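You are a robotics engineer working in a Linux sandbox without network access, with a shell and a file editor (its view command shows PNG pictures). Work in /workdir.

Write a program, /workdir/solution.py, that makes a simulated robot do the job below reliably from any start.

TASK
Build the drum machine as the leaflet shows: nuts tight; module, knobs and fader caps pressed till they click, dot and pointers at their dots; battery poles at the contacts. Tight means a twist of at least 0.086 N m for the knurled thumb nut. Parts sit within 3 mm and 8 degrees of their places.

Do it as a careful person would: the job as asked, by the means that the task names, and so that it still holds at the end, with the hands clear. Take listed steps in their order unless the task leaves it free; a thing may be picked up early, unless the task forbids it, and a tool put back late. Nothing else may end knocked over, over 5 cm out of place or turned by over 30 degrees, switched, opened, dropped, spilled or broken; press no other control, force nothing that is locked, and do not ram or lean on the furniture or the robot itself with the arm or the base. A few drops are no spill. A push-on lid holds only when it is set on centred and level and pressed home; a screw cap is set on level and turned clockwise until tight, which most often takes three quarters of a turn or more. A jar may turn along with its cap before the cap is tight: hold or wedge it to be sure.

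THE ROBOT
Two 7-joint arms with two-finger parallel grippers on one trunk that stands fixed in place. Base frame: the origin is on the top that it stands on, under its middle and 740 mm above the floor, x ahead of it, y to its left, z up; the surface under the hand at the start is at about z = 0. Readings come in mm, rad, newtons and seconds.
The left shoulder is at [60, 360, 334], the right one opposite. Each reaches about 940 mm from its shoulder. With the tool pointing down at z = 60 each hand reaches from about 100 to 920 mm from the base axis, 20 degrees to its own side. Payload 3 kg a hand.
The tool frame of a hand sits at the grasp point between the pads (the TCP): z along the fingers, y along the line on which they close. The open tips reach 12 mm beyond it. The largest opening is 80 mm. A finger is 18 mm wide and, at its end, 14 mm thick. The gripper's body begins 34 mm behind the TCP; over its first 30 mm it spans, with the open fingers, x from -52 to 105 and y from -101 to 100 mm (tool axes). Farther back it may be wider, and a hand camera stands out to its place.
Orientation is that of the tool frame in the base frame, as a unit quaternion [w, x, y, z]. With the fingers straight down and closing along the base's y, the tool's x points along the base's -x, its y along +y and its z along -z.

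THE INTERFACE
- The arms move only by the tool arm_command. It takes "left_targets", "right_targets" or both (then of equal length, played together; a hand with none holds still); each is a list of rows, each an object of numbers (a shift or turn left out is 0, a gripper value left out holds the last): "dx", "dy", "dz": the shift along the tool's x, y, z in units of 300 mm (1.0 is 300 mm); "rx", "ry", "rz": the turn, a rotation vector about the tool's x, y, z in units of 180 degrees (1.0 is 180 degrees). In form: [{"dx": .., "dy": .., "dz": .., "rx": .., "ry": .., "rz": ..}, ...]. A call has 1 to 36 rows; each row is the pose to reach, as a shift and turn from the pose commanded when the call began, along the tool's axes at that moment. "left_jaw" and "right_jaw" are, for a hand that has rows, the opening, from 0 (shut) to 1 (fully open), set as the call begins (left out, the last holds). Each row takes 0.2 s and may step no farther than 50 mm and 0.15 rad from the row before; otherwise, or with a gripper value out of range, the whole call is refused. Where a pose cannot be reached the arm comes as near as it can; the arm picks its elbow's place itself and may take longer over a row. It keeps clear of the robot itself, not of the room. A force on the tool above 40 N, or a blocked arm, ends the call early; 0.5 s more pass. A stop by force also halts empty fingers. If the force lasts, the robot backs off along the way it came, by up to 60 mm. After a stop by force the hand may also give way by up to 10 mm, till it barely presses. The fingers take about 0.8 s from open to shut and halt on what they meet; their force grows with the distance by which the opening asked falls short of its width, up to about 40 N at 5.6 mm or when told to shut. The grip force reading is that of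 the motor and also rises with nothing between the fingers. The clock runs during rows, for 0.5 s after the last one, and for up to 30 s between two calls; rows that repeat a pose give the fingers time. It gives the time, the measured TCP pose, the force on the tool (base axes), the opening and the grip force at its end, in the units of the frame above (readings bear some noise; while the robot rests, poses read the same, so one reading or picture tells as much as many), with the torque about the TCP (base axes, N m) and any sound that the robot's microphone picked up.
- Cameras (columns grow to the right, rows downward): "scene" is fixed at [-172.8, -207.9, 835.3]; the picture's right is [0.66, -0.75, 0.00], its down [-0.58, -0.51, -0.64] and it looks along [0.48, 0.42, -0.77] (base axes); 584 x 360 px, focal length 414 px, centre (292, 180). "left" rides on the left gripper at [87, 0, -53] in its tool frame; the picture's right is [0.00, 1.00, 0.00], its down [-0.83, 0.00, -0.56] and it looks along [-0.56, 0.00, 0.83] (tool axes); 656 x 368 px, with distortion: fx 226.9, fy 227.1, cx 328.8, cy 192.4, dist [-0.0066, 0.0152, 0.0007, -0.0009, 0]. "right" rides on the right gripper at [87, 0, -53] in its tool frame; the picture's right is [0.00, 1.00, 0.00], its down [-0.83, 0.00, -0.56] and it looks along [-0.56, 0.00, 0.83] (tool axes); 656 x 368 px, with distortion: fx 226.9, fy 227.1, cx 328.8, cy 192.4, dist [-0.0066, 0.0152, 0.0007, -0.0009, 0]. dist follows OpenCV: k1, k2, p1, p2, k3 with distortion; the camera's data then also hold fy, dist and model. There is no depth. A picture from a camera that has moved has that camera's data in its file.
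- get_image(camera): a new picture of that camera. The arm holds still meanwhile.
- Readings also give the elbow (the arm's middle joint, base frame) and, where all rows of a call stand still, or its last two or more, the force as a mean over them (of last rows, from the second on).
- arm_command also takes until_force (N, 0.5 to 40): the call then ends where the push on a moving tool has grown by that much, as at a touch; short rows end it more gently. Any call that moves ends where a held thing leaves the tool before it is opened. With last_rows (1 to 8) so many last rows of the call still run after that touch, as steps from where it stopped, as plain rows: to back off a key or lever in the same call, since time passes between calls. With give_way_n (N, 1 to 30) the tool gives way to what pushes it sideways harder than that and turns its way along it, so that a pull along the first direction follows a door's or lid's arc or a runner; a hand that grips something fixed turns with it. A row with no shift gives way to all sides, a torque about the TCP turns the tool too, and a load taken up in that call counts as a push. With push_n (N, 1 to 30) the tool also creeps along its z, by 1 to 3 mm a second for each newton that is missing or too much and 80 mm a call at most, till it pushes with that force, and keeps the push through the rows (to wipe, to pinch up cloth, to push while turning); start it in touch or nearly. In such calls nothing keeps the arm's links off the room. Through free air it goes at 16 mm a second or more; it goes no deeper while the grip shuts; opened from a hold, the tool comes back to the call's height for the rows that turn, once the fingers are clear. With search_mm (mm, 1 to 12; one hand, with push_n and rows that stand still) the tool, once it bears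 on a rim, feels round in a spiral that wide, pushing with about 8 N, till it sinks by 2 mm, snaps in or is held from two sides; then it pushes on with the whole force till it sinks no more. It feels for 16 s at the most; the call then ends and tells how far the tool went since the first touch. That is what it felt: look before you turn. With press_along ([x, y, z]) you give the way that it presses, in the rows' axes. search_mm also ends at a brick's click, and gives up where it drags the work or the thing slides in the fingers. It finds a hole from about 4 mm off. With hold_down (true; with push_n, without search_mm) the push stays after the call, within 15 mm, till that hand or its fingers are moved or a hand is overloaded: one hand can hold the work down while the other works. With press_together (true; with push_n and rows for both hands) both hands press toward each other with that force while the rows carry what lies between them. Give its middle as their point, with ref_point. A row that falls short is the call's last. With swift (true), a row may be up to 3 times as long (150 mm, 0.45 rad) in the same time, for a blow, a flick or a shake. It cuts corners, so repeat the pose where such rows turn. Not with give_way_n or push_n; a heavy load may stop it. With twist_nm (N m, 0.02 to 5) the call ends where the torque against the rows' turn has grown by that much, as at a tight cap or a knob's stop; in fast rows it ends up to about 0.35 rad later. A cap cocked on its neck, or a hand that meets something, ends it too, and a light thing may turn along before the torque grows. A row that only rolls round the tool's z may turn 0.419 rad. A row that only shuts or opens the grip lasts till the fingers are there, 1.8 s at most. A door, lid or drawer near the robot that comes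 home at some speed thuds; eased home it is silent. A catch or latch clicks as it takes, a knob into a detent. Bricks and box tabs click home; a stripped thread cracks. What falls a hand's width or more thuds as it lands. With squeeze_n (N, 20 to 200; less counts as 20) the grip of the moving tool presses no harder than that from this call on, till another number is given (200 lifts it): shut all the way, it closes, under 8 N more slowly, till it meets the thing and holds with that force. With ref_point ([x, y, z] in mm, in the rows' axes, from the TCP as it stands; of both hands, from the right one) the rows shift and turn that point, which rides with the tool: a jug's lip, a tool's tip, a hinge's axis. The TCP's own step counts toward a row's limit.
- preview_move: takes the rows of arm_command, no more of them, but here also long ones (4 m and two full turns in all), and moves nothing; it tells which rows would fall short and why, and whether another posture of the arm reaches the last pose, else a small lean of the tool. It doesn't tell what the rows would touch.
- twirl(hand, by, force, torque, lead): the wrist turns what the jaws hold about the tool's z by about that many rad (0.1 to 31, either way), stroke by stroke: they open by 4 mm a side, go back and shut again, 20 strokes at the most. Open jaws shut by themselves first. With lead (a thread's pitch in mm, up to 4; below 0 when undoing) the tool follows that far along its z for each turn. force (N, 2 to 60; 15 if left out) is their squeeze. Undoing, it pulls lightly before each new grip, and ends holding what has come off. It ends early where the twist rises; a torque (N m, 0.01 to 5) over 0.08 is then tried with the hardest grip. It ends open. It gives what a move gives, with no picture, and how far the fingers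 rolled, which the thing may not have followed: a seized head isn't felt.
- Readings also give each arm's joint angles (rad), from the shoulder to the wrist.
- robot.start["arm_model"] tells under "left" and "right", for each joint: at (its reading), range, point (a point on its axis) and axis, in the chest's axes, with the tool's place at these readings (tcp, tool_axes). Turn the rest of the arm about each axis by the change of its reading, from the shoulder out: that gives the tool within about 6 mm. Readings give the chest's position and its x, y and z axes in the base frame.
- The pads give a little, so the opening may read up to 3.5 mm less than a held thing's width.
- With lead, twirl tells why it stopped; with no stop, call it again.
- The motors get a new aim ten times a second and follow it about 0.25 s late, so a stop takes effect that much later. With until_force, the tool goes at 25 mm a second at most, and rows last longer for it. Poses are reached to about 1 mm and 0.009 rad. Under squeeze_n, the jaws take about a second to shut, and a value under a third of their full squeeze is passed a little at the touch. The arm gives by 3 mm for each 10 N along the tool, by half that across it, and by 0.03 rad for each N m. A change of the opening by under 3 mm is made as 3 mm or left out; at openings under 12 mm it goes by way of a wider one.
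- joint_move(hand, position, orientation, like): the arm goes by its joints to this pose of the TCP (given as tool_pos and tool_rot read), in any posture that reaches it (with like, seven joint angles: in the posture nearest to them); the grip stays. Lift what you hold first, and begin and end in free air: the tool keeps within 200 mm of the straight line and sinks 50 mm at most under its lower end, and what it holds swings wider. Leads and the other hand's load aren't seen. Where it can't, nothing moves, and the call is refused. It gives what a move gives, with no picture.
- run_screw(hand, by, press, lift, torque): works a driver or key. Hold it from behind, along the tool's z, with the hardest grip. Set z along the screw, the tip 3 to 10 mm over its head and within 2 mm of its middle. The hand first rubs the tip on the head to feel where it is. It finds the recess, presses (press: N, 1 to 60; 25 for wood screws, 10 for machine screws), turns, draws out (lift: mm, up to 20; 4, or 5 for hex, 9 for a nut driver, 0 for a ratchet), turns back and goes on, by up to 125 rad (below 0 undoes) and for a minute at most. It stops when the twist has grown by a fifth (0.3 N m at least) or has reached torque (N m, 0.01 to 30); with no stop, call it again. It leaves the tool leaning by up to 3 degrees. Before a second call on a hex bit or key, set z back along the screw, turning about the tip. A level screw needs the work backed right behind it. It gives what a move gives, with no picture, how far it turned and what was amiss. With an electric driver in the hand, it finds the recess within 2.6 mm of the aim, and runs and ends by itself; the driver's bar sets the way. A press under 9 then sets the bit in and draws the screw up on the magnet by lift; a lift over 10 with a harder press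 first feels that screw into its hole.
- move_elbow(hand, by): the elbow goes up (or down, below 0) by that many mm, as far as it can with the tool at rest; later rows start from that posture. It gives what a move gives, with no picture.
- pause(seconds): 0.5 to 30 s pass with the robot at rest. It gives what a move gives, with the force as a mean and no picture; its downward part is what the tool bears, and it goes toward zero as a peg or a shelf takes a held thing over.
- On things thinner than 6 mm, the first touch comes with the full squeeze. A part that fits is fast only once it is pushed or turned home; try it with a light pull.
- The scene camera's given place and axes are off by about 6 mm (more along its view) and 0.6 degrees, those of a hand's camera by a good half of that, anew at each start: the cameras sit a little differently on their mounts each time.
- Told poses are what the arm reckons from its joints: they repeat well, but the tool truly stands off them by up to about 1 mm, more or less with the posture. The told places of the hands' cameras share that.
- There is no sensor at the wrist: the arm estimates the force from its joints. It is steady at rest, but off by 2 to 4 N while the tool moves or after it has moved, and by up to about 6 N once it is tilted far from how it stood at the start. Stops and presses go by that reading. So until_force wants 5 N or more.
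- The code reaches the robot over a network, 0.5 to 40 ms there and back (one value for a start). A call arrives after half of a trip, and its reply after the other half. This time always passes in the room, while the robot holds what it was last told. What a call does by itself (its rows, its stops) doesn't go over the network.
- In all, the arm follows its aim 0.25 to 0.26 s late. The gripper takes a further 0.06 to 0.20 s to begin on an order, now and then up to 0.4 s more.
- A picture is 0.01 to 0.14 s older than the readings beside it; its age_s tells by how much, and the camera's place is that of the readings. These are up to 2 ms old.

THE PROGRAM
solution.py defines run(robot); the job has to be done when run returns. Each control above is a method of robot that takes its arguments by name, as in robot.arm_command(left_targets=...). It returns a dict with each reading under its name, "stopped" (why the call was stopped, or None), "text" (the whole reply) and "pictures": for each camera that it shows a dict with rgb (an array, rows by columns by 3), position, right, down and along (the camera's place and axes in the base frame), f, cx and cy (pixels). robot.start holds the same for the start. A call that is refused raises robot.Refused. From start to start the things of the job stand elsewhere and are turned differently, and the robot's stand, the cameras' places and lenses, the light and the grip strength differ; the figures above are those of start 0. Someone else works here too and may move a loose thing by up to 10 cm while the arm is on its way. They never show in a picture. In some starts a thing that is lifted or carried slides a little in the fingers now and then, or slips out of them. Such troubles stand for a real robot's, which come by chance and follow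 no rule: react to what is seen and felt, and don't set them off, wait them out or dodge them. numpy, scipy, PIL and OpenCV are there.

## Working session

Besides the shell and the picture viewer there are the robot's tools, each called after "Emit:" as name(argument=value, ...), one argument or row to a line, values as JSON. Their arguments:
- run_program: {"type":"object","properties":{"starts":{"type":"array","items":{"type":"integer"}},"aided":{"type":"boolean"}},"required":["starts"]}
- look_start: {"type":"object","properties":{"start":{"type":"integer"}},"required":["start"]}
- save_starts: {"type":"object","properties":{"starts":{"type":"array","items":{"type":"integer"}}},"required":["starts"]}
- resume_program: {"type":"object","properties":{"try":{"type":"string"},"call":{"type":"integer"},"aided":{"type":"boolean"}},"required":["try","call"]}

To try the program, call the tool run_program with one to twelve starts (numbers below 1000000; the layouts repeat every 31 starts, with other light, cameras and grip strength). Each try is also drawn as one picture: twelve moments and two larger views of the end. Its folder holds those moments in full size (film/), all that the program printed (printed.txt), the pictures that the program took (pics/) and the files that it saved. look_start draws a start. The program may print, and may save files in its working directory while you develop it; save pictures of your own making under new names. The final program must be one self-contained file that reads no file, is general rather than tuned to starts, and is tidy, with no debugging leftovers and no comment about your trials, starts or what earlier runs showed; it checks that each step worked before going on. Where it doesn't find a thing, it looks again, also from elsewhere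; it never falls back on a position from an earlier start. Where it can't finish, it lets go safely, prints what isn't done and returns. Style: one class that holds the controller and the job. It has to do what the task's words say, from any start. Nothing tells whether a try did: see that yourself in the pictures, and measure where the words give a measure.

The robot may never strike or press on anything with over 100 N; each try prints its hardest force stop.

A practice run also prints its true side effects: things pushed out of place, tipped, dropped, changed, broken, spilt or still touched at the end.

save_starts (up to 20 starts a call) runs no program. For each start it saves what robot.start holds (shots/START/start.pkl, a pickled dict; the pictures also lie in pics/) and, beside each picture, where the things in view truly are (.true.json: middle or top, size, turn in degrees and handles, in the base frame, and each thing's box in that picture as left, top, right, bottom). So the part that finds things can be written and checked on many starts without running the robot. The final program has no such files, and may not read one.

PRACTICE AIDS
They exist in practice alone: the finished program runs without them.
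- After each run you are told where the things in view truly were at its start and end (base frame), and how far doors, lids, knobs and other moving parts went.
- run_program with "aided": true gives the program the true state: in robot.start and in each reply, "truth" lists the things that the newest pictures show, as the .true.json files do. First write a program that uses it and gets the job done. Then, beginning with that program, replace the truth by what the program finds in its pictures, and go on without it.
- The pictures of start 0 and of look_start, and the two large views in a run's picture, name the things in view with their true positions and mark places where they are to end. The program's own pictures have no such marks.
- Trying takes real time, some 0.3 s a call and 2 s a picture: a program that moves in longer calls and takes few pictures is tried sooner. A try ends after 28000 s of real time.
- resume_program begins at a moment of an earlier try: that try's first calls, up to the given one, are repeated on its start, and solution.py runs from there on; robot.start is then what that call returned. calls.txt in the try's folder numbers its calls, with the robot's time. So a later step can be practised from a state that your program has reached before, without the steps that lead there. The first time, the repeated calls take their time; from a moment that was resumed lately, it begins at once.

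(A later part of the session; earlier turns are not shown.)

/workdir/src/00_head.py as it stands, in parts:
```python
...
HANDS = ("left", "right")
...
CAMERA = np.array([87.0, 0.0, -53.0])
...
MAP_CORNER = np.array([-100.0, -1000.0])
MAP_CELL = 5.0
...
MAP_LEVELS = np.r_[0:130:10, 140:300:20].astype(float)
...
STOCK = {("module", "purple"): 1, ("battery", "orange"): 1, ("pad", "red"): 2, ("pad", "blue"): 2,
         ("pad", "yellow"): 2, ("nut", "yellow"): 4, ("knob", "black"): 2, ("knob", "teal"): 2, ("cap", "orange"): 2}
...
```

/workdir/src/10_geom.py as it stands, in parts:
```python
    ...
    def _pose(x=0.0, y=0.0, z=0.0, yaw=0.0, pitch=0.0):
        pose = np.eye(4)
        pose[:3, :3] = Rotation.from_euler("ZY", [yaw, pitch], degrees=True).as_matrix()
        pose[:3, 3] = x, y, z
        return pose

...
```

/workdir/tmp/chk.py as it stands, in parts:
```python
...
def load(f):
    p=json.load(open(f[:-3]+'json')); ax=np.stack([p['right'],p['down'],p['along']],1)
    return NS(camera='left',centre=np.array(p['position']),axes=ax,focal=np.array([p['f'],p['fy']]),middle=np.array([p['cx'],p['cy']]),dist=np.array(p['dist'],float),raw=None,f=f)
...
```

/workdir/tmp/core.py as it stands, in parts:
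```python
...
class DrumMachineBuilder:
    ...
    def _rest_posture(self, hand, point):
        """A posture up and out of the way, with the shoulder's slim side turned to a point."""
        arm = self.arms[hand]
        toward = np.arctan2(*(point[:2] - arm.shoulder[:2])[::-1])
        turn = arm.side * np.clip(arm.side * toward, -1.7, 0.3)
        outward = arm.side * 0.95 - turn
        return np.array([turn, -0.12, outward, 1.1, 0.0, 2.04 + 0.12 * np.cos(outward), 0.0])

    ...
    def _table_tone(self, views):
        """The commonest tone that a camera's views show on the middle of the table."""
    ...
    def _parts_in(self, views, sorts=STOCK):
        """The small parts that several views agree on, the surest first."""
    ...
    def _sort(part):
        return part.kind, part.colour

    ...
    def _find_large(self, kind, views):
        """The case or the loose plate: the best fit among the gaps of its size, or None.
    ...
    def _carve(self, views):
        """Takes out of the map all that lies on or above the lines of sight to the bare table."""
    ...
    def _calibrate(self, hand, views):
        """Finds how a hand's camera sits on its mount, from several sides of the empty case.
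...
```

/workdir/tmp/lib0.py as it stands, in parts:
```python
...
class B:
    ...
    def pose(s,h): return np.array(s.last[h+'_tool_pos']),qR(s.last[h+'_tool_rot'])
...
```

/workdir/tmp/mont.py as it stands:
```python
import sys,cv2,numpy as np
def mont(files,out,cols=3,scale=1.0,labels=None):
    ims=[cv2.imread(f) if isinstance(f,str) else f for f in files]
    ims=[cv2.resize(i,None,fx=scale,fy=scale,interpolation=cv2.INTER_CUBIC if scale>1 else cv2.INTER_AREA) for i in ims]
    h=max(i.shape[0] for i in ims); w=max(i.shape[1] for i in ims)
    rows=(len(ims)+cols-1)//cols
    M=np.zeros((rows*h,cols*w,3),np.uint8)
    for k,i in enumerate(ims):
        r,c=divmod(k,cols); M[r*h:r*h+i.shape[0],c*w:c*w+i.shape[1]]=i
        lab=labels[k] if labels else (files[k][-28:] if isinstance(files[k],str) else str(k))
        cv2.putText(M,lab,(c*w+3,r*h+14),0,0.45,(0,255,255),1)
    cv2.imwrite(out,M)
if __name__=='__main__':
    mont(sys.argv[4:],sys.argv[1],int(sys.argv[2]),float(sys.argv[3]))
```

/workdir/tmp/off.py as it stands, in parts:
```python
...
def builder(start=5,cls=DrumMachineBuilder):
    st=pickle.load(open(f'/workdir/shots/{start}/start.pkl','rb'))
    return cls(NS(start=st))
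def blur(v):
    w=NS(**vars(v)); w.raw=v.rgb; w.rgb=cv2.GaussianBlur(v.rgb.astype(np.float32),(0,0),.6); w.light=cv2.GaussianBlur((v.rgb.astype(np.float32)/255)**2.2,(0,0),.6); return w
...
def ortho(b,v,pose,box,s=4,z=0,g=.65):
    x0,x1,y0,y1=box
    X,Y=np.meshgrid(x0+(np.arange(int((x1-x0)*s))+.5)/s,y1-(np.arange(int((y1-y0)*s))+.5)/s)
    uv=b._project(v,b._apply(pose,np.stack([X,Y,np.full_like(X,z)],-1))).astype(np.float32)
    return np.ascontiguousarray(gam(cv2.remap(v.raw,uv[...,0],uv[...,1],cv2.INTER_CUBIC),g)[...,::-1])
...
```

```bash
cd /workdir; cat runs/052_start10*/printed.txt; cat dev/base.py dev/full.py; cat lg.sh; python3 - <<'E'
import glob,json,os
F=sorted(glob.glob('/workdir/runs/052_start1008/pics/*.json'),key=lambda f:int(os.path.basename(f).split('_')[0]))
print(len(F))
out=[]
for f in F[100:]:
    p=json.load(open(f)); out.append(f"{os.path.basename(f)[:-5]}{[round(x) for x in p['position']]}")
print(' '.join(out[:70]))
E
```

```text
Stopped: no camera can get close enough.
Not done: yellow nut, black knob, teal knob, black knob, teal knob, orange cap, orange cap


import pickle, time, traceback
np.set_printoptions(precision=2, suppress=True, linewidth=220)


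class Spy:
    def __init__(self, robot):
        self.inner = robot

    def __getattr__(self, name):
        return getattr(self.inner, name)

    def get_image(self, **k):
        self.last = self.inner.get_image(**k)
        return self.last


class Dev(DrumMachineBuilder):
    def __init__(self, robot):
        self.f = open('log.txt', 'w'); self.pics = []; self.tag = ''; self.t0 = time.time(); self.ncall = 0
        self.truth = robot.start.get('truth')
        super().__init__(Spy(robot))

    def log(self, *a):
        print(*a, file=self.f, flush=True)

    def show(self, pose):
        tilt = np.degrees(np.arccos(np.clip(abs(pose[2, 2]), 0, 1)))
        return f"{pose[:3, 3]} y{self._yaw(pose):.1f} t{tilt:.1f}"

    def _call(self, control, **arguments):
        t = time.time()
        hand = arguments.get('hand') or ('left' if 'left_targets' in arguments else 'right')
        opts = {k: (len(v) if k.endswith('targets') else (round(v * 80, 1) if k.endswith('jaw') else v)) for k, v in arguments.items() if k not in ('hand', 'orientation', 'like', 'position')}
        try:
            r = super()._call(control, **arguments)
        except self.Trouble as e:
            self.log('   REFUSED', control, opts, e, *(('to', np.array(arguments['position']), 'q', np.array(arguments['like']) * self.arms[hand].signs, 'from', self._joints(hand), 'other', self._joints(self._other(hand))) if control == 'joint_move' else ())); raise
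        self.ncall += 1
        extra = ' | '.join(l for l in r['text'].split('\n') if not l.startswith(('left_', 'right_', 'chest', 'clock', 'left joints', 'right joints', 'truth')))
        self.log(f"  #{self.ncall} {control[:5]} {hand[0]} {opts} -> {self.show(self._tool(hand))} F{r[hand+'_force']} T{r[hand+'_torque']} w{r[hand+'_width']} g{r[hand+'_grip_force']} q{self._joints(hand)} t{r['clock']:.0f} r{time.time()-t:.1f}", ('STOP ' + str(r['stopped'])) if r['stopped'] else '', extra)
        return r

    def _snap(self, camera):
        view = super()._snap(camera)
        self.ncall += 1
        self.truth = self.robot.last.get('truth')
        keep = SimpleNamespace(**{k: v for k, v in vars(view).items() if k not in ('rgb', 'light')}); keep.tag = self.tag; keep.truth = self.truth
        keep.mount = self.mount[camera].copy(); keep.case = None
        keep.joints = {h: self._joints(h) for h in HANDS}; keep.tools = {h: self._tool(h) for h in HANDS}
        view.index = keep.index = len(self.pics)
        self.log(f"  #{self.ncall} pic {len(self.pics)} {camera} {self.tag}")
        self.pics.append(keep)
        if len(self.pics) % 25 == 0: self.save()
        return view

    def save(self):
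        pickle.dump(self.pics, open('meta.pkl', 'wb'))

    def main(self):
        self.build()


def run(robot):
    job = JOB(robot)
    try:
        job.main()
    except Exception:
        job.log(traceback.format_exc()); print(traceback.format_exc()[-120:])
    finally:
        job.log('real time', round(time.time() - job.t0), 'cpu', round(time.process_time()), 'calls', job.ncall)
        job.save()


JOB = Dev


class E(X):
    MAXTROUBLE = 36

    def _fit(self, shots, pose, freedoms, reaches, mount=None, **k):
        f = super()._fit(shots, pose, freedoms, reaches, mount, **k)
        if mount is not None: self.log('CAL', len(shots), self.show(f.pose), f.mount, f.matched, round(f.share, 2))
        elif not self.quiet: self.log('    fit', len(shots), len(freedoms), self.show(f.pose), 'd', self._between(pose, f.pose), f.matched, round(f.share, 2))
        return f
    quiet = False
    troubles = 0

    def _find_large(self, kind, views):
        self.quiet = True
        try: r = super()._find_large(kind, views)
        finally: self.quiet = False
        self.log('FOUND', kind, r and (self.show(r.pose), r.score))
        return r

    def _survey(self):
        self.tag = 'survey'
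        super()._survey()
        self.logtruth('case')
        pickle.dump(dict(mount=self.mount, case=self.case, loose=self.loose, solid=self.solid, distances=self.distances.astype(np.float16), wall=self.wall, table_tint=self.table_tint), open('world.pkl', 'wb'))
        self.log('LOOSE', len(self.loose), [(p.kind, p.colour, round(float(p.score), 1)) for p in self.loose if p.score < 1.5 or p.colour == 'black'])

    def _snap(self, camera):
        v = super()._snap(camera)
        k = self.pics[-1]; k.case = self.case and self.case.pose.copy(); k.done = len(self.done); k.placed = bool(self.placed)
        k.held = self.held.get(camera) and (self.held[camera].thing.kind, self.held[camera].pose.copy())
        k.loose = [(p.kind, p.colour, p.pose.copy()) for p in self.loose]
        return v

    def guard(self, name, f, *a):
        try:
            return f(*a)
        except (ValueError, cv2.error, TypeError, IndexError, AttributeError, KeyError):
            self.log('Error', traceback.format_exc()); raise
        except self.Trouble as e:
            self.log('TROUBLE', name, e, '@', [l.name for l in traceback.extract_tb(e.__traceback__)][2:]); self.troubles += 1
            if self.troubles > self.MAXTROUBLE or time.time() - self.t0 > 3000: raise RuntimeError('too many troubles')
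            raise

    def _attempt(self):
        step = self._undone()[0]
        self.log(f'STEP {len(self.done)} {step.kind} {step.colour} t{self.state["clock"]:.0f} real {time.time() - self.t0:.0f} call {self.ncall}')
        self.guard('attempt', super()._attempt)

    def _recover(self):
        self.tag = 'recover'
        if self.lost:
            self.log('SLIP', self.lost.thing.kind, 'from', self.lost.thing.pose[:2, 3], 'at', self._tool(self.lost.hand)[:3, 3])
            kind = self.lost.thing.kind
            self.guard('recover', super()._recover); self.logtruth(kind)
        else:
            self.guard('recover', super()._recover)

    def _update(self, view):
        before = [(p, p.pose.copy()) for p in self.loose]
        super()._update(view)
        for p, pose in before:
            if not any(p is o for o in self.loose): self.log('GONE', p.kind, p.colour, pose[:2, 3])
            elif np.abs(pose - p.pose).max() > 6: self.log('MOVED', p.kind, p.colour, pose[:2, 3], p.pose[:2, 3])
        for p in self.loose:
            if not any(p is o for o, _ in before): self.log('NEW', p.kind, p.colour, p.pose[:2, 3], round(p.score, 2))

    def _hover(self, pick):
        self.tag = 'hover ' + pick.part.kind
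        self.log('  HOVER', pick.hand, self.show(pick.part.pose), 'grip', self.show(pick.grip), 'w', round(pick.opening), 'cost', round(pick.cost, 1))
        return super()._hover(pick)

    def _regrip(self, step):
        self.tag = 'regrip ' + step.kind; self.log('REGRIP')
        return super()._regrip(step)

    def _search(self, sort, first=()):
        self.tag = 'search'; self.log('SEARCH', sort, first)
        return super()._search(sort, first)

    def _examine(self, part):
        self.tag = 'examine ' + part.kind
        t = time.process_time(); r = super()._examine(part)
        self.log('EXAMINED', r, part.kind, self._middle(part), 'up', part.pose[2, :3], 'astray', part.astray, 'cpu', round(time.process_time() - t, 1))
        self.near(part)
        return r

    def near(self, part):
        for t in self.truth or []:
            if part.kind in t['name'] and np.hypot(*(self._middle(part)[:2] - t['centre'][:2])) < 40:
                self.log('    TRUTH', t['name'], t['centre'], t['yaw'], t['tilt'], t['foot_top_z'])

    def _pick_up(self, pick):
        if pick.part.astray: self.log('  STRAYPICK', pick.hand, self.show(pick.part.pose @ pick.grip), pick.pinch.lean, pick.pinch.end, round(pick.opening, 1), round(pick.cost, 1))
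        return super()._pick_up(pick)

    def _point(self, hand):
        self.tag = 'point knob'
        super()._point(hand); self.log('  POINTED', self.show(self._in_case(hand)))

    def _check_hold(self, view):
        before = self.held[view.camera].pose
        r = super()._check_hold(view)
        self.log('  HOLD', self.held[view.camera].thing.kind, self._between(view.tool @ before, view.tool @ self.held[view.camera].pose), r)
        return r

    def _on_seat(self, view, step):
        p = super()._on_seat(view, step)
        self.log('  ONSEAT', step.kind, None if p is None else self._between(self._seat(step), p))
        return p

    def _grasp(self, pick):
        self.tag = 'grasp ' + pick.part.kind
        super()._grasp(pick)
        self.log('  HELD', self.show(np.linalg.inv(self.held[pick.hand].pose)))

    def _deliver(self, hand, step):
        self.tag = 'seat ' + step.kind
        return super()._deliver(hand, step)

    def _set_down(self, hand, spots):
        self.tag = 'setdown'; self.log('RELAY', hand, self.held[hand].thing.kind)
        return super()._set_down(hand, spots)

    def _align(self, hand, pose):
        super()._align(hand, pose); self.log('  ALIGNED', self._between(self._tool(hand), pose))

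    def _insert(self, hand, step, grip):
        try: super()._insert(hand, step, grip)
        finally:
            if self.held[hand]: self.log('  INSERTED', step.kind, 'foot-rest', round(self._in_case(hand)[2, 3] - HANDLING[step.kind].rest, 1), 'off', self._between(self._seat(step) @ grip, self._tool(hand)))

    def _verify(self, hand, step):
        self.tag = 'verify ' + step.kind
        try: super()._verify(hand, step)
        finally:
            seat = self._seat(step)[:2, 3]
            for t in self.truth or []:
                if 'case' in t['name'] or np.hypot(*(seat - t['centre'][:2])) < 15 and step.kind in t['name']:
                    self.log('    TRUTH', t['name'], t['centre'], t['yaw'], t['tilt'], t['foot_top_z'])


JOB = E
#!/bin/bash
# ./lg.sh RUN START : a run's log without joints/torques
d=$(ls -d /workdir/runs/$1_start${2:-*} | tail -1); echo $d
sed -E "s/ q\[[^]]*\]//; s/ T\[[^]]*\]//; s/'(left|right)_targets': /n/; s/'(left|right)_jaw'/jaw/; s/arm_c //; s/ r[0-9]+\.[0-9]//; s/; the commanded pose is now the measured one//g; s/'until_force'/uf/; s/ t0\.[0-4]//; s/ +/ /g; s/stopped: [^|]*//; s/\[ /[/g; s/the force on the tool changed by as much as was asked[^|]*/TOUCH /; s/ \(the readings are from after the stop\)//; s/ *stops so far: [^|]*//" $d/log.txt
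182
669_right[314, -460, 168] 675_right[191, -338, 168] 679_right[314, -339, 168] 685_right[191, -460, 168] 692_right[339, -399, 168] 698_right[191, -461, 167] 704_right[190, -338, 168] 709_right[313, -460, 168] 716_right[308, -400, 99] 724_right[339, -400, 168] 731_right[191, -461, 168] 737_right[191, -338, 168] 742_right[314, -461, 168] 804_right[191, -461, 168] 810_right[191, -338, 168] 814_right[170, -140, 440] 818_right[458, -578, 168] 822_right[580, -702, 167] 827_right[458, -701, 168] 830_right[390, -60, 440] 832_right[649, -120, 440] 834_right[649, -430, 439] 836_right[440, -400, 439] 838_right[270, -520, 439] 842_right[-62, -625, 168] 845_right[-184, -748, 168] 848_right[-183, -626, 169] 851_right[-179, -614, 168] 854_right[-57, -736, 168] 857_right[-57, -613, 168] 861_left[230, 652, 441] 863_left[442, 640, 440] 865_left[651, 521, 441] 868_left[651, 190, 441] 870_left[402, 270, 441] 872_left[171, 160, 441] 883_right[338, -399, 168] 886_right[313, -460, 168] 890_right[313, -460, 168] 896_right[191, -338, 168] 902_right[313, -338, 168] 908_right[190, -460, 168] 914_right[339, -399, 168] 921_right[191, -460, 168] 927_right[190, -338, 168] 932_right[314, -461, 169] 936_right[314, -461, 168] 942_right[191, -338, 168] 946_right[314, -338, 168] 952_right[192, -460, 168] 958_right[339, -400, 168] 964_right[191, -460, 168] 971_right[191, -339, 168] 976_right[313, -460, 168] 980_right[313, -461, 168] 985_right[191, -338, 168] 989_right[314, -338, 168] 995_right[191, -461, 168] 1013_left[312, -398, 114] 1037_right[190, -460, 168] 1047_right[190, -337, 168] 1052_right[313, -460, 168] 1055_right[313, -337, 168] 1060_right[338, -399, 168] 1066_right[191, -460, 168] 1072_right[191, -338, 169] 1078_right[313, -460, 168] 1082_right[313, -460, 168] 1088_right[191, -337, 168] 1092_right[313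, -338, 168]
```

View /workdir/runs/052_start1008/film.png

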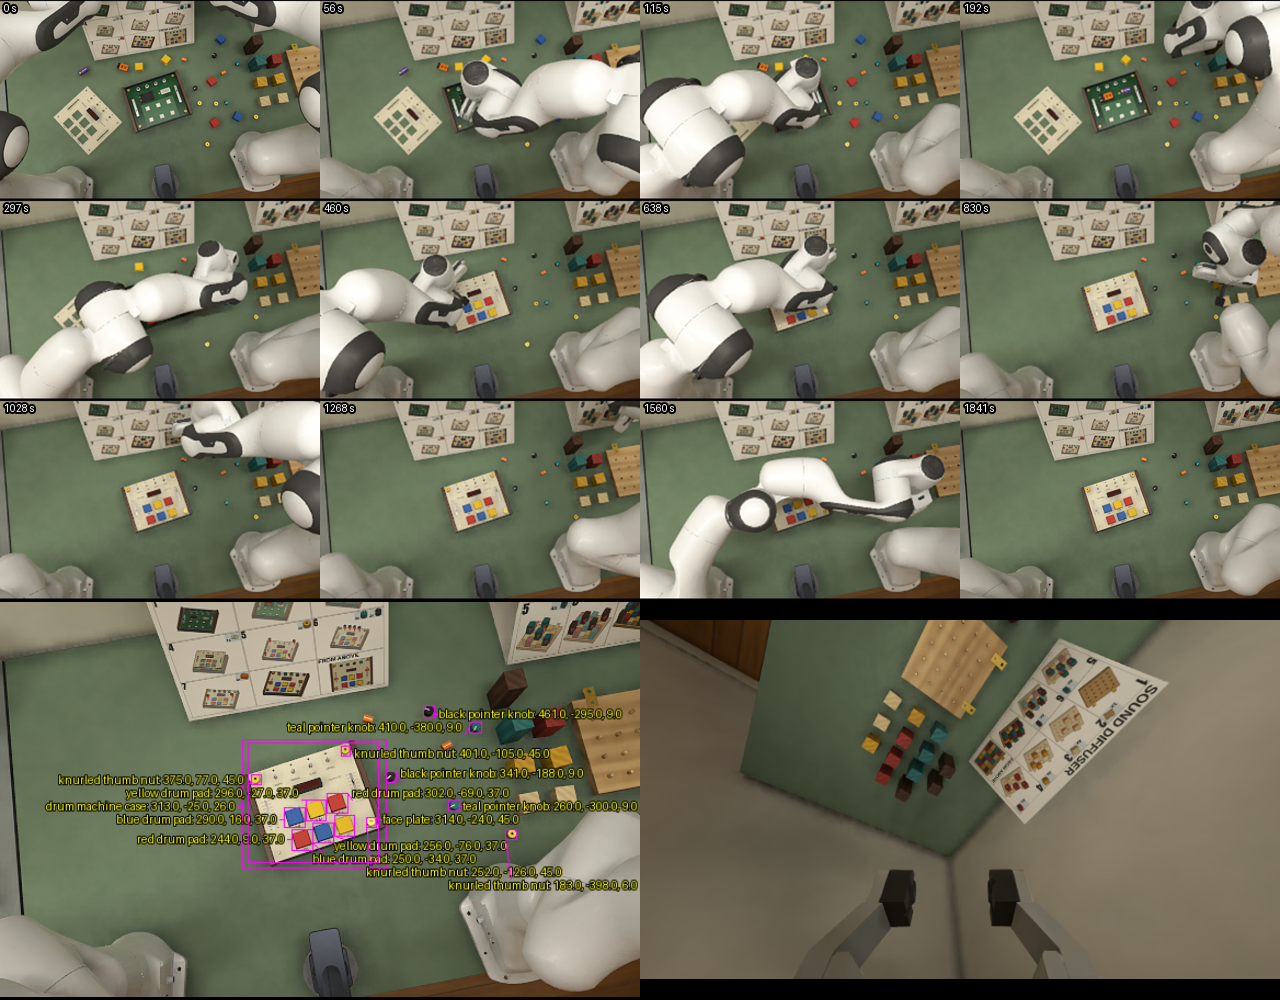

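```bash
cd /workdir && for r in "049 264" "046 171"; do ./lg.sh $r | grep -v "fit \|HOLD\|ALIGNED" | awk '/^STEP 1[23] nut/{p=1} /^STEP 14/{p=0} p' | grep -v "squeeze_n\|jaw: 26.4\|twirl" | cut -c1-260 | grep -n "STEP\|TROUBLE\|HOVER\|RELAY\|REFUSED\|pic\|HELD\|meet" | cut -c1-200| head -60; done; sed -n 640,760p runs/052_start1008/calls.txt | awk '{printf "%s:%s:%s ", $1,$2,substr($4,1,5)}'
```

```text
1:STEP 12 nut yellow t803 real 1579 call 418
3: REFUSED joint_move {} joint_move was refused: it found no way there; nothing moved to [271.82 -381.24 123.85] q [-1.2 0.97 -0.14 1.11 0.14 1.07 1.93] from [-0.24 0.59 -0.69 2.08 0.6 0.68 1.65] othe
5: REFUSED joint_move {} joint_move was refused: it found no way there; nothing moved to [271.82 -381.24 123.85] q [-1.2 0.97 -0.14 1.11 0.14 1.07 1.93] from [-0.71 0.79 -0.43 1.6 0.38 0.87 1.79] othe
7: REFUSED joint_move {} joint_move was refused: it found no way there; nothing moved to [271.82 -381.24 123.85] q [-1.2 0.97 -0.14 1.11 0.14 1.07 1.93] from [-0.93 0.87 -0.32 1.37 0.28 0.96 1.85] oth
9: REFUSED joint_move {} joint_move was refused: it found no way there; nothing moved to [271.82 -381.24 123.85] q [-1.2 0.97 -0.14 1.11 0.14 1.07 1.93] from [-1.07 0.92 -0.22 1.24 0.21 1.01 1.89] oth
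11: #424 l {n2} -> [271.7 -380.5 123.2] y172.1 F[1.4, 0.4, 0.6] w36.8 g0.0 t814 left hand out of reach, approached as far as the arm can: row 1 (row 1: the arm would meet the other arm; short by 18.0 
12: REFUSED joint_move {} joint_move was refused: it found no way there; nothing moved to [263.8 -386.31 118.95] q [-0.93 1.11 -0.67 1.05 0.65 1.17 1.97] from [-0.78 1.23 -0.98 1.06 0.96 1.28 1.64] ot
14: REFUSED joint_move {} joint_move was refused: it found no way there; nothing moved to [253.96 -391.62 103.71] q [-1.2 1.07 -0.22 1. 0.21 1.12 2.44] from [-0.7 1.57 -1.54 1.01 1.55 1.54 1.82] other
15: REFUSED joint_move {} joint_move was refused: it found no way there; nothing moved to [256.58 -384.72 101.99] q [-1.04 1.09 -0.48 1.03 0.46 1.15 2.17] from [-0.7 1.57 -1.54 1.01 1.55 1.54 1.82] ot
16: #426 l {n2} -> [263.6 -386.5 119.4] y157.7 F[2.4, 0.6, 0.3] w36.8 g0.0 t817 left hand out of reach, approached as far as the arm can: row 1 (row 1: the arm would meet the other arm; short by 14.0 
17: REFUSED joint_move {} joint_move was refused: it found no way there; nothing moved to [264.16 -380.17 142.91] q [-0.7 1.35 -1.26 1.06 1.22 1.42 1.49] from [-0.7 1.57 -1.54 1.01 1.55 1.54 1.82] oth
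18: #427 l {n3} -> [263.6 -386.5 119.4] y157.7 F[2.4, 0.4, 0.3] w36.8 g0.1 t818 left hand out of reach, approached as far as the arm can: row 1 (row 1: the arm would meet the other arm; short by 11.0 
23: REFUSED joint_move {} joint_move was refused: it found no way there; nothing moved to [293.03 -376.52 161.77] q [-1.42 0.99 0.3 1. -0.31 1.23 -1.24] from [-1.11 0.8 -0.21 1.21 0.12 1.19 -0.84] oth
25: REFUSED joint_move {} joint_move was refused: it found no way there; nothing moved to [293.03 -376.52 161.77] q [-1.42 0.99 0.3 1. -0.31 1.23 -1.24] from [-1.32 0.87 0.11 1.12 -0.15 1.2 -0.97] oth
26: #433 l {n8} -> [276.3 -397.3 149.9] y21.4 t1.1 F[1.9, 0.6, -0.3] w36.8 g0.1 t831 left hand out of reach, approached as far as the arm can: row 7 (row 7: the arm would meet the other arm; short by 
30: #437 l {n9} -> [263.7 -388. 109. ] y-119.7 t1.5 F[0.8, -0.1, -0.8] w36.8 g0.1 t839 left hand out of reach, approached as far as the arm can: row 7 (row 7: the arm would meet the other arm; short b
42: #449 pic 75 right verify nut
48: #455 pic 76 right verify nut
49:TROUBLE attempt neither hand can bring the nut to its seat @ ['_fetch']
51:STEP 12 nut yellow t872 real 1657 call 456
55: #460 pic 77 right recover
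58: #463 pic 78 right recover
59:TROUBLE attempt neither hand can bring the nut to its seat @ ['_fetch']
61:STEP 12 nut yellow t885 real 1674 call 464
64: #467 pic 79 right recover
70: #473 pic 80 right recover
76: #479 pic 81 right recover
82: #485 pic 82 right recover
83:TROUBLE attempt neither hand can bring the nut to its seat @ ['_fetch']
85:STEP 12 nut yellow t917 real 1714 call 486
90: #491 pic 83 right recover
96: #497 pic 84 right recover
102: #503 pic 85 right recover
107: #508 pic 86 right recover
108:TROUBLE attempt neither hand can bring the nut to its seat @ ['_fetch']
110:STEP 12 nut yellow t956 real 1761 call 509
113: #512 pic 87 right recover
119: #518 pic 88 right recover
123: #522 pic 89 right recover
129: #528 pic 90 right recover
130:TROUBLE attempt neither hand can bring the nut to its seat @ ['_fetch']
132:STEP 12 nut yellow t986 real 1796 call 529
137: #534 pic 91 right recover
143: #540 pic 92 right recover
149: #546 pic 93 right recover
154: #551 pic 94 right recover
155:TROUBLE attempt neither hand can bring the nut to its seat @ ['_fetch']
157:STEP 12 nut yellow t1026 real 1839 call 552
158: HOVER left [183.88 -399.48 0. ] y-0.0 grip [2.45 -11.77 21.68] y-165.0 t20.0 w 51 cost 17.8
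167: REFUSED joint_move {} joint_move was refused: it found no way there; nothing moved to [231.64 -399.23 112.01] q [-1.28 1.04 -0. 1.03 -0.35 1.11 1.72] from [-1.17 0.16 0.96 1.24 -0.14 1.8 0.62] ot
169: REFUSED joint_move {} joint_move was refused: it found no way there; nothing moved to [231.64 -399.23 112.01] q [-1.28 1.04 -0. 1.03 -0.35 1.11 1.72] from [-1.23 0.6 0.47 1.13 -0.24 1.45 1.17] ot
171: REFUSED joint_move {} joint_move was refused: it found no way there; nothing moved to [231.64 -399.23 112.01] q [-1.28 1.04 -0. 1.03 -0.35 1.11 1.72] from [-1.26 0.82 0.24 1.09 -0.3 1.28 1.44] ot
173: REFUSED joint_move {} joint_move was refused: it found no way there; nothing moved to [231.64 -399.23 112.01] q [-1.28 1.04 -0. 1.03 -0.35 1.11 1.72] from [-1.27 0.92 0.13 1.06 -0.33 1.2 1.57] ot
175: REFUSED joint_move {} joint_move was refused: it found no way there; nothing moved to [231.64 -399.23 112.01] q [-1.28 1.04 -0. 1.03 -0.35 1.11 1.72] from [-1.25 0.98 0.03 1.05 -0.3 1.15 1.63] ot
178: #567 pic 95 left hover nut
180: #570 pic 96 left grasp nut
181: HELD [-0.38 -0.48 21.49] y-165.1 t20.1
183:RELAY left nut
188: #576 pic 97 left setdown
193: HOVER left [399.64 -239.87 0. ] y-0.2 grip [0. 0. 15.] y-30.0 t0.0 w 29 cost 0.3
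1:STEP 12 nut yellow t720 real 905 call 386
4: REFUSED joint_move {} joint_move was refused: it found no way there; nothing moved to [265.14 -388.94 114.66] q [-1.25 1.01 -0.09 1.05 0.08 1.08 1.74] from [-0.75 0.58 -0.37 1.87 0.3 0.74 0.89] oth
6: REFUSED joint_move {} joint_move was refused: it found no way there; nothing moved to [265.14 -388.94 114.66] q [-1.25 1.01 -0.09 1.05 0.08 1.08 1.74] from [-0.99 0.79 -0.24 1.48 0.2 0.91 1.29] oth
8: REFUSED joint_move {} joint_move was refused: it found no way there; nothing moved to [265.14 -388.94 114.66] q [-1.25 1.01 -0.09 1.05 0.08 1.08 1.74] from [-1.13 0.9 -0.14 1.27 0.12 0.98 1.52] oth
9: #391 l {n3} -> [265.3 -388.2 114.4] y-176.0 F[-1.7, 0.3, 0.7] w36.6 g0.2 t730 left hand out of reach, approached as far as the arm can: row 3 (row 3: the arm would meet the other arm; short by 16.0
10: REFUSED joint_move {} joint_move was refused: it found no way there; nothing moved to [258. -390.34 118.95] q [-0.88 1.18 -0.82 1.02 0.8 1.22 1.85] from [-0.75 1.39 -1.22 0.99 1.22 1.39 1.4 ] othe
11: REFUSED joint_move {} joint_move was refused: it found no way there; nothing moved to [253.68 -388.7 111.27] q [-0.81 1.3 -1.05 1. 1.04 1.32 1.59] from [-0.75 1.39 -1.22 0.99 1.22 1.39 1.4 ] other
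12: #392 l {n3} -> [265.4 -388.1 114.5] y-176.0 F[-2.3, -0.1, 1.6] w36.6 g0.0 t731 left hand out of reach, approached as far as the arm can: row 1 (row 1: the arm would meet the other arm; short by 9.
13: REFUSED joint_move {} joint_move was refused: it found no way there; nothing moved to [250.75 -383.79 128.51] q [-0.81 1.27 -1.05 1.01 1.02 1.37 1.19] from [-0.75 1.39 -1.22 0.99 1.22 1.39 1.4 ] o
14: #393 l {n13} -> [265.4 -388.1 114.5] y-176.0 F[-2.5, -0.3, 1.7] w36.6 g0.1 t732 left hand out of reach, approached as far as the arm can: row 1 (row 1: the arm would meet the other arm; short by 8
16: REFUSED joint_move {} joint_move was refused: it found no way there; nothing moved to [321.97 -398.36 160. ] q [-1.42 1.2 0.48 0.67 -0.45 1.34 -1.91] from [-0.96 1.09 -0.82 0.71 0.7 1.52 0.73] oth
18: REFUSED joint_move {} joint_move was refused: it found no way there; nothing moved to [321.97 -398.36 160. ] q [-1.42 1.2 0.48 0.67 -0.45 1.34 -1.91] from [-1.19 1.14 -0.17 0.7 0.13 1.43 -0.59] ot
20: REFUSED joint_move {} joint_move was refused: it found no way there; nothing moved to [321.97 -398.36 160. ] q [-1.42 1.2 0.48 0.67 -0.45 1.34 -1.91] from [-1.29 1.17 0.11 0.68 -0.12 1.39 -1.22] o
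22: REFUSED joint_move {} joint_move was refused: it found no way there; nothing moved to [321.97 -398.36 160. ] q [-1.42 1.2 0.48 0.67 -0.45 1.34 -1.91] from [-1.34 1.18 0.27 0.67 -0.26 1.36 -1.57] o
24: REFUSED joint_move {} joint_move was refused: it found no way there; nothing moved to [288.57 -401.59 137.92] q [-1.49 1.15 0.46 0.83 -0.44 1.24 -1.93] from [-1.36 1.17 0.31 0.69 -0.3 1.32 -1.94] 
25: #399 l {n3} -> [307. -400.6 150.2] y45.0 F[-4.1, -0.5, -0.4] w36.6 g0.0 t742 left hand out of reach, approached as far as the arm can: row 1 (row 1: the arm would meet the other arm; short by 8.0 
26: REFUSED joint_move {} joint_move was refused: it found no way there; nothing moved to [293.65 -376.49 189.95] q [-1.29 0.9 0.05 1.07 -0.04 1.18 -0.07] from [-1.28 1.12 0.06 0.76 -0.06 1.25 -2.02] 
27: REFUSED joint_move {} joint_move was refused: it found no way there; nothing moved to [301.17 -390.86 170.94] q [-1.29 1.01 0.05 0.92 -0.05 1.22 -1.04] from [-1.28 1.12 0.06 0.76 -0.06 1.25 -2.02]
28: REFUSED joint_move {} joint_move was refused: it found no way there; nothing moved to [304.12 -396.53 160.97] q [-1.29 1.06 0.06 0.84 -0.05 1.23 -1.53] from [-1.28 1.12 0.06 0.76 -0.06 1.25 -2.02]
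29: REFUSED joint_move {} joint_move was refused: it found no way there; nothing moved to [305.55 -399.31 155.16] q [-1.28 1.1 0.06 0.8 -0.06 1.25 -1.81] from [-1.28 1.12 0.06 0.76 -0.06 1.25 -2.02] o
31: REFUSED joint_move {} joint_move was refused: it found no way there; nothing moved to [293.65 -376.49 189.95] q [-1.29 0.9 0.05 1.07 -0.04 1.18 -0.07] from [-1.26 1.08 0.01 0.82 -0.02 1.24 -1.69] 
32: REFUSED joint_move {} joint_move was refused: it found no way there; nothing moved to [300.23 -389.05 173.74] q [-1.29 0.99 0.05 0.94 -0.05 1.21 -0.91] from [-1.26 1.08 0.01 0.82 -0.02 1.24 -1.69]
33: REFUSED joint_move {} joint_move was refused: it found no way there; nothing moved to [302.93 -394.22 165.28] q [-1.29 1.04 0.05 0.87 -0.05 1.23 -1.32] from [-1.26 1.08 0.01 0.82 -0.02 1.24 -1.69]
35: REFUSED joint_move {} joint_move was refused: it found no way there; nothing moved to [293.65 -376.49 189.95] q [-1.29 0.9 0.05 1.07 -0.04 1.18 -0.07] from [-1.24 1.04 -0.04 0.88 0.03 1.23 -1.35] 
36: REFUSED joint_move {} joint_move was refused: it found no way there; nothing moved to [298.73 -386.19 177.89] q [-1.29 0.97 0.05 0.97 -0.05 1.2 -0.7 ] from [-1.24 1.04 -0.04 0.88 0.03 1.23 -1.35] 
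37: REFUSED joint_move {} joint_move was refused: it found no way there; nothing moved to [301.17 -390.86 170.94] q [-1.29 1.01 0.05 0.92 -0.05 1.22 -1.04] from [-1.24 1.04 -0.04 0.88 0.03 1.23 -1.35]
39: REFUSED joint_move {} joint_move was refused: it found no way there; nothing moved to [293.65 -376.49 189.95] q [-1.29 0.9 0.05 1.07 -0.04 1.18 -0.07] from [-1.21 1. -0.09 0.93 0.08 1.21 -1.02] ot
40: REFUSED joint_move {} joint_move was refused: it found no way there; nothing moved to [297.68 -384.17 180.62] q [-1.29 0.95 0.05 0.99 -0.04 1.2 -0.56] from [-1.21 1. -0.09 0.93 0.08 1.21 -1.02] ot
41: REFUSED joint_move {} joint_move was refused: it found no way there; nothing moved to [299.24 -387.16 176.51] q [-1.29 0.98 0.05 0.96 -0.05 1.21 -0.77] from [-1.21 1. -0.09 0.93 0.08 1.21 -1.02] o
43: REFUSED joint_move {} joint_move was refused: it found no way there; nothing moved to [293.65 -376.49 189.95] q [-1.29 0.9 0.05 1.07 -0.04 1.18 -0.07] from [-1.18 0.96 -0.15 0.99 0.13 1.2 -0.69] o
44: REFUSED joint_move {} joint_move was refused: it found no way there; nothing moved to [296.01 -381. 184.66] q [-1.29 0.93 0.05 1.02 -0.04 1.19 -0.35] from [-1.18 0.96 -0.15 0.99 0.13 1.2 -0.69] ot
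46: REFUSED joint_move {} joint_move was refused: it found no way there; nothing moved to [293.65 -376.49 189.95] q [-1.29 0.9 0.05 1.07 -0.04 1.18 -0.07] from [-1.12 0.93 -0.24 1.03 0.21 1.2 -0.38] o
48: REFUSED joint_move {} joint_move was refused: it found no way there; nothing moved to [286.13 -381.41 175.99] q [-1.3 0.92 0.04 1.05 -0.03 1.17 0.14] from [-1.1 0.91 -0.28 1.07 0.23 1.19 -0.18] ot
49: #406 l {n16} -> [270.4 -390.1 147.4] y-105.4 F[-2.6, 1.2, 1.2] w36.6 g0.1 t756 left hand out of reach, approached as far as the arm can: row 10 (row 10: the arm would meet the other arm; short by 
61: #418 pic 75 right verify nut
67: #424 pic 76 right verify nut
68:TROUBLE attempt neither hand can bring the nut to its seat @ ['_fetch']
70:STEP 12 nut yellow t789 real 958 call 425
74: #429 pic 77 right recover
84: #439 pic 78 right recover
85:TROUBLE attempt neither hand can bring the nut to its seat @ ['_fetch']
87:STEP 12 nut yellow t818 real 981 call 440
91: #444 pic 79 right recover
97: #450 pic 80 right recover
103: #456 pic 81 right recover
109: #462 pic 82 right recover
110:TROUBLE attempt neither hand can bring the nut to its seat @ ['_fetch']
112:STEP 12 nut yellow t853 real 1010 call 463
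116: #467 pic 83 right recover
122: #473 pic 84 right recover
128: #479 pic 85 right recover
134: #485 pic 86 right recover
135:TROUBLE attempt neither hand can bring the nut to its seat @ ['_fetch']
137:STEP 12 nut yellow t887 real 1038 call 486
141: #490 pic 87 right recover
147: #496 pic 88 right recover
153: #502 pic 89 right recover
159: #508 pic 90 right recover
160:TROUBLE attempt neither hand can bring the nut to its seat @ ['_fetch']
162:STEP 12 nut yellow t925 real 1070 call 509
640:1132.2:arm_c 641:1134.8:joint 642:1136.1:arm_c 643:1136.8:arm_c 644:1136.8:get_i 645:1138.5:arm_c 646:1141.3:joint 647:1144.3:joint 648:1146.2:arm_c 649:1146.9:arm_c 650:1146.9:get_i 651:1148.0:arm_c 652:1149.1:joint 653:1150.5:joint 654:1153.6:arm_c 655:1154.3:arm_c 656:1154.3:get_i 657:1155.3:arm_c 658:1159.5:arm_c 659:1161.2:arm_c 660:1161.9:arm_c 661:1161.9:get_i 662:1163.5:arm_c 663:1169.1:joint 664:1171.7:joint 665:1174.2:joint 666:1176.7:joint 667:1177.9:joint 668:1180.9:joint 669:1182.6:joint 670:1183.8:joint 671:1184.7:joint 672:1186.6:arm_c 673:1188.6:arm_c 674:1189.4:arm_c 675:1191.2:arm_c 676:1193.5:joint 677:1195.9:joint 678:1198.2:joint 679:1199.3:joint 680:1201.2:arm_c 681:1201.9:arm_c 682:1203.1:arm_c 683:1204.5:arm_c 684:1205.6:arm_c 685:1206.9:arm_c 686:1208.0:arm_c 687:1210.8:arm_c 688:1212.3:arm_c 689:1214.3:joint 690:1217.4:joint 691:1220.3:joint 692:1222.5:joint 693:1225.0:joint 694:1227.5:joint 695:1230.1:joint 696:1232.4:joint 697:1233.4:arm_c 698:1234.1:arm_c 699:1234.1:get_i 700:1237.9:arm_c 701:1239.2:joint 702:1240.6:joint 703:1241.3:arm_c 704:1242.0:arm_c 705:1242.1:get_i 706:1243.3:arm_c 707:1248.8:joint 708:1251.8:joint 709:1251.8:get_i 710:1255.3:joint 711:1256.4:joint 712:1257.1:arm_c 713:1257.1:get_i 714:1261.9:joint 715:1263.0:joint 716:1263.7:arm_c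 717:1263.7:get_i 718:1266.4:joint 719:1267.4:joint 720:1268.1:arm_c 721:1268.1:get_i 722:1269.8:joint 723:1272.1:joint 724:1272.1:get_i 725:1274.4:joint 726:1274.4:get_i 727:1276.8:joint 728:1276.8:get_i 729:1280.1:joint 730:1280.1:get_i 731:1282.6:joint 732:1282.6:get_i 733:1284.4:joint 734:1286.6:joint 735:1288.0:arm_c 736:1288.1:get_i 737:1293.0:joint 738:1293.7:arm_c 739:1293.7:get_i 740:1296.5:joint 741:1297.3:arm_c 742:1297.3:get_i 743:1298.3:joint 744:1299.0:arm_c 745:1299.0:get_i 746:1304.0:joint 747:1304.7:arm_c 748:1304.7:get_i 749:1307.5:joint 750:1308.2:arm_c 751:1308.3:get_i 752:1310.3:joint 753:1315.1:joint 754:1319.5:joint 755:1319.5:get_i 756:1321.2:joint 757:1321.2:get_i 758:1324.1:joint 759:1324.1:get_i 760:1325.9:joint 
```

```bash
cd /workdir/tmp && cat >> off.py <<'E'

def jviews(run,s):
    """views of a try without a log; the jaws are taken to be open"""
    F=sorted([f for f in glob.glob(f'/workdir/runs/{int(run):03d}_start{s}/pics/*.png') if not os.path.basename(f).startswith('000')],key=lambda f:int(os.path.basename(f).split('_')[0]))
    def load(i,width=80.):
        f=F[i]; p=json.load(open(f[:-3]+'json')); ax=np.stack([p['right'],p['down'],p['along']],1)
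        T=np.eye(4); T[:3,:3]=ax@np.array([[0,1,0],[-.829,0,-.559],[-.559,0,.829]]); T[:3,3]=p['position']-T[:3,:3]@CAMERA
        return blur(NS(camera=os.path.basename(f)[:-4].split('_')[1],centre=np.array(p['position']),axes=ax,focal=np.array([p['f'],p['fy']]),middle=np.array([p['cx'],p['cy']]),dist=np.array(p['dist'],float),tool=T,width=width,index=i,f=f,rgb=cv2.imread(f)[...,::-1].copy()))
    return load,F
def jworld(run,s):
    load,F=jviews(run,s); b=builder(s%31); A=[load(i) for i in range(18)]
    W=[v for v in A if v.centre[2]>400][:12]; C=[v for v in A if v.centre[2]<300]
    for h in HANDS: b.table_tint[h]=b._table_tone([v for v in W if v.camera==h])
    b.case=b._find_large('case',W); b._carve(W)
    b._circle=lambda hands,pose,count:[v for v in C if v.camera==hands[0]]
    for h in reversed(HANDS): b._calibrate(h,[v for v in W if v.camera==h])
    del b._circle
    b.loose=[b._find_large('plate',W)]
    for p in b._parts_in(W):
        if sum(b._sort(p)==b._sort(o) for o in b.loose)<STOCK[b._sort(p)]: b.loose.append(p)
    b.solid[:]=True; b._carve(W)
    b.state=dict(b.state)
    for h in HANDS: b.state[h+'_joint angles']=(b._rest_posture(h,b.case.pose[:3,3])*b.arms[h].signs).tolist()
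    return b,load,F
E
cat > t203.py <<'E'
from off import *
b,load,F=jworld(52,1008)
print([(p.kind,p.colour,p.pose[:2,3].round().tolist()) for p in b.loose])
print(' '.join(f"{i}:{os.path.basename(f)[:-4]}{[round(x) for x in json.load(open(f[:-3]+'json'))['position']]}" for i,f in enumerate(F) if 68<i<104))
def hm(b):
    H=(b.solid*np.gradient(MAP_LEVELS)[:,None,None]).sum(0)
    i0,j0=((np.array([60,-560])-MAP_CORNER)/MAP_CELL).astype(int); sub=H[i0:i0+70,j0:j0+70]
    im=cv2.applyColorMap(np.clip(sub*2.5,0,255).astype(np.uint8),cv2.COLORMAP_JET)[::-1,::-1]
    im=cv2.resize(im,None,fx=8,fy=8,interpolation=cv2.INTER_NEAREST)
    px=lambda x,y:(int(560-((y+560)/5+.5)*8),int(560-((x-60)/5+.5)*8))
    for p in b.loose: cv2.circle(im,px(*p.pose[:2,3]),14,(255,255,255),1)
    cv2.circle(im,px(60,-360),int(85/5*8),(255,255,255),1)
    return im
a=hm(b)
V=[load(i,36.) for i in range(76,100)]
b._carve([v for v in V if v.centre[2]<200 and v.centre[1]<-300])
c=hm(b)
v=load(7); o=ortho(b,v,b._pose(235,-385,0,-90),(-175,175,-175,175),1.6,0)
v2=load(10); o2=ortho(b,v2,b._pose(235,-385,0,-90),(-175,175,-175,175),1.6,0)
cv2.imwrite('a.png',np.vstack([np.hstack([a,c]),np.hstack([o,o2])]))
pickle.dump({k:getattr(b,k) for k in 'mount case loose solid distances wall table_tint'.split()},open('w1008.pkl','wb'))
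E
python3 t203.py
```

```text
[('plate', 'cream', [295.0, 256.0]), ('pad', 'blue', [526.0, -337.0]), ('battery', 'orange', [478.0, 79.0]), ('cap', 'orange', [382.0, -314.0]), ('knob', 'teal', [410.0, -382.0]), ('cap', 'orange', [467.0, -168.0]), ('module', 'purple', [494.0, 245.0]), ('nut', 'yellow', [277.0, -193.0]), ('pad', 'yellow', [480.0, -94.0]), ('pad', 'yellow', [470.0, 21.0]), ('nut', 'yellow', [262.0, -257.0]), ('pad', 'blue', [197.0, -329.0]), ('pad', 'red', [356.0, -260.0]), ('knob', 'teal', [259.0, -301.0]), ('pad', 'red', [189.0, -235.0]), ('nut', 'yellow', [113.0, -188.0]), ('nut', 'yellow', [182.0, -399.0]), ('knob', 'black', [340.0, -188.0]), ('knob', 'black', [461.0, -294.0])]
69:476_right[190, -338, 168] 70:482_right[338, -399, 168] 71:485_right[313, -460, 168] 72:489_right[313, -460, 168] 73:496_right[191, -338, 169] 74:502_right[313, -338, 168] 75:508_right[190, -461, 168] 76:514_right[338, -399, 168] 77:520_right[190, -460, 167] 78:527_right[190, -338, 168] 79:532_right[313, -461, 168] 80:536_right[312, -461, 168] 81:542_right[190, -338, 168] 82:546_right[314, -338, 168] 83:552_right[191, -461, 168] 84:559_right[338, -400, 168] 85:565_right[191, -461, 168] 86:571_right[190, -338, 168] 87:576_right[313, -461, 168] 88:580_right[313, -461, 168] 89:585_right[191, -338, 168] 90:590_right[314, -338, 168] 91:598_right[191, -461, 168] 92:616_left[313, -398, 113] 93:639_right[339, -399, 168] 94:649_right[190, -460, 168] 95:660_right[191, -337, 168] 96:665_right[312, -460, 168] 97:669_right[314, -460, 168] 98:675_right[191, -338, 168] 99:679_right[314, -339, 168] 100:685_right[191, -460, 168] 101:692_right[339, -399, 168] 102:698_right[191, -461, 167] 103:704_right[190, -338, 168]
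```

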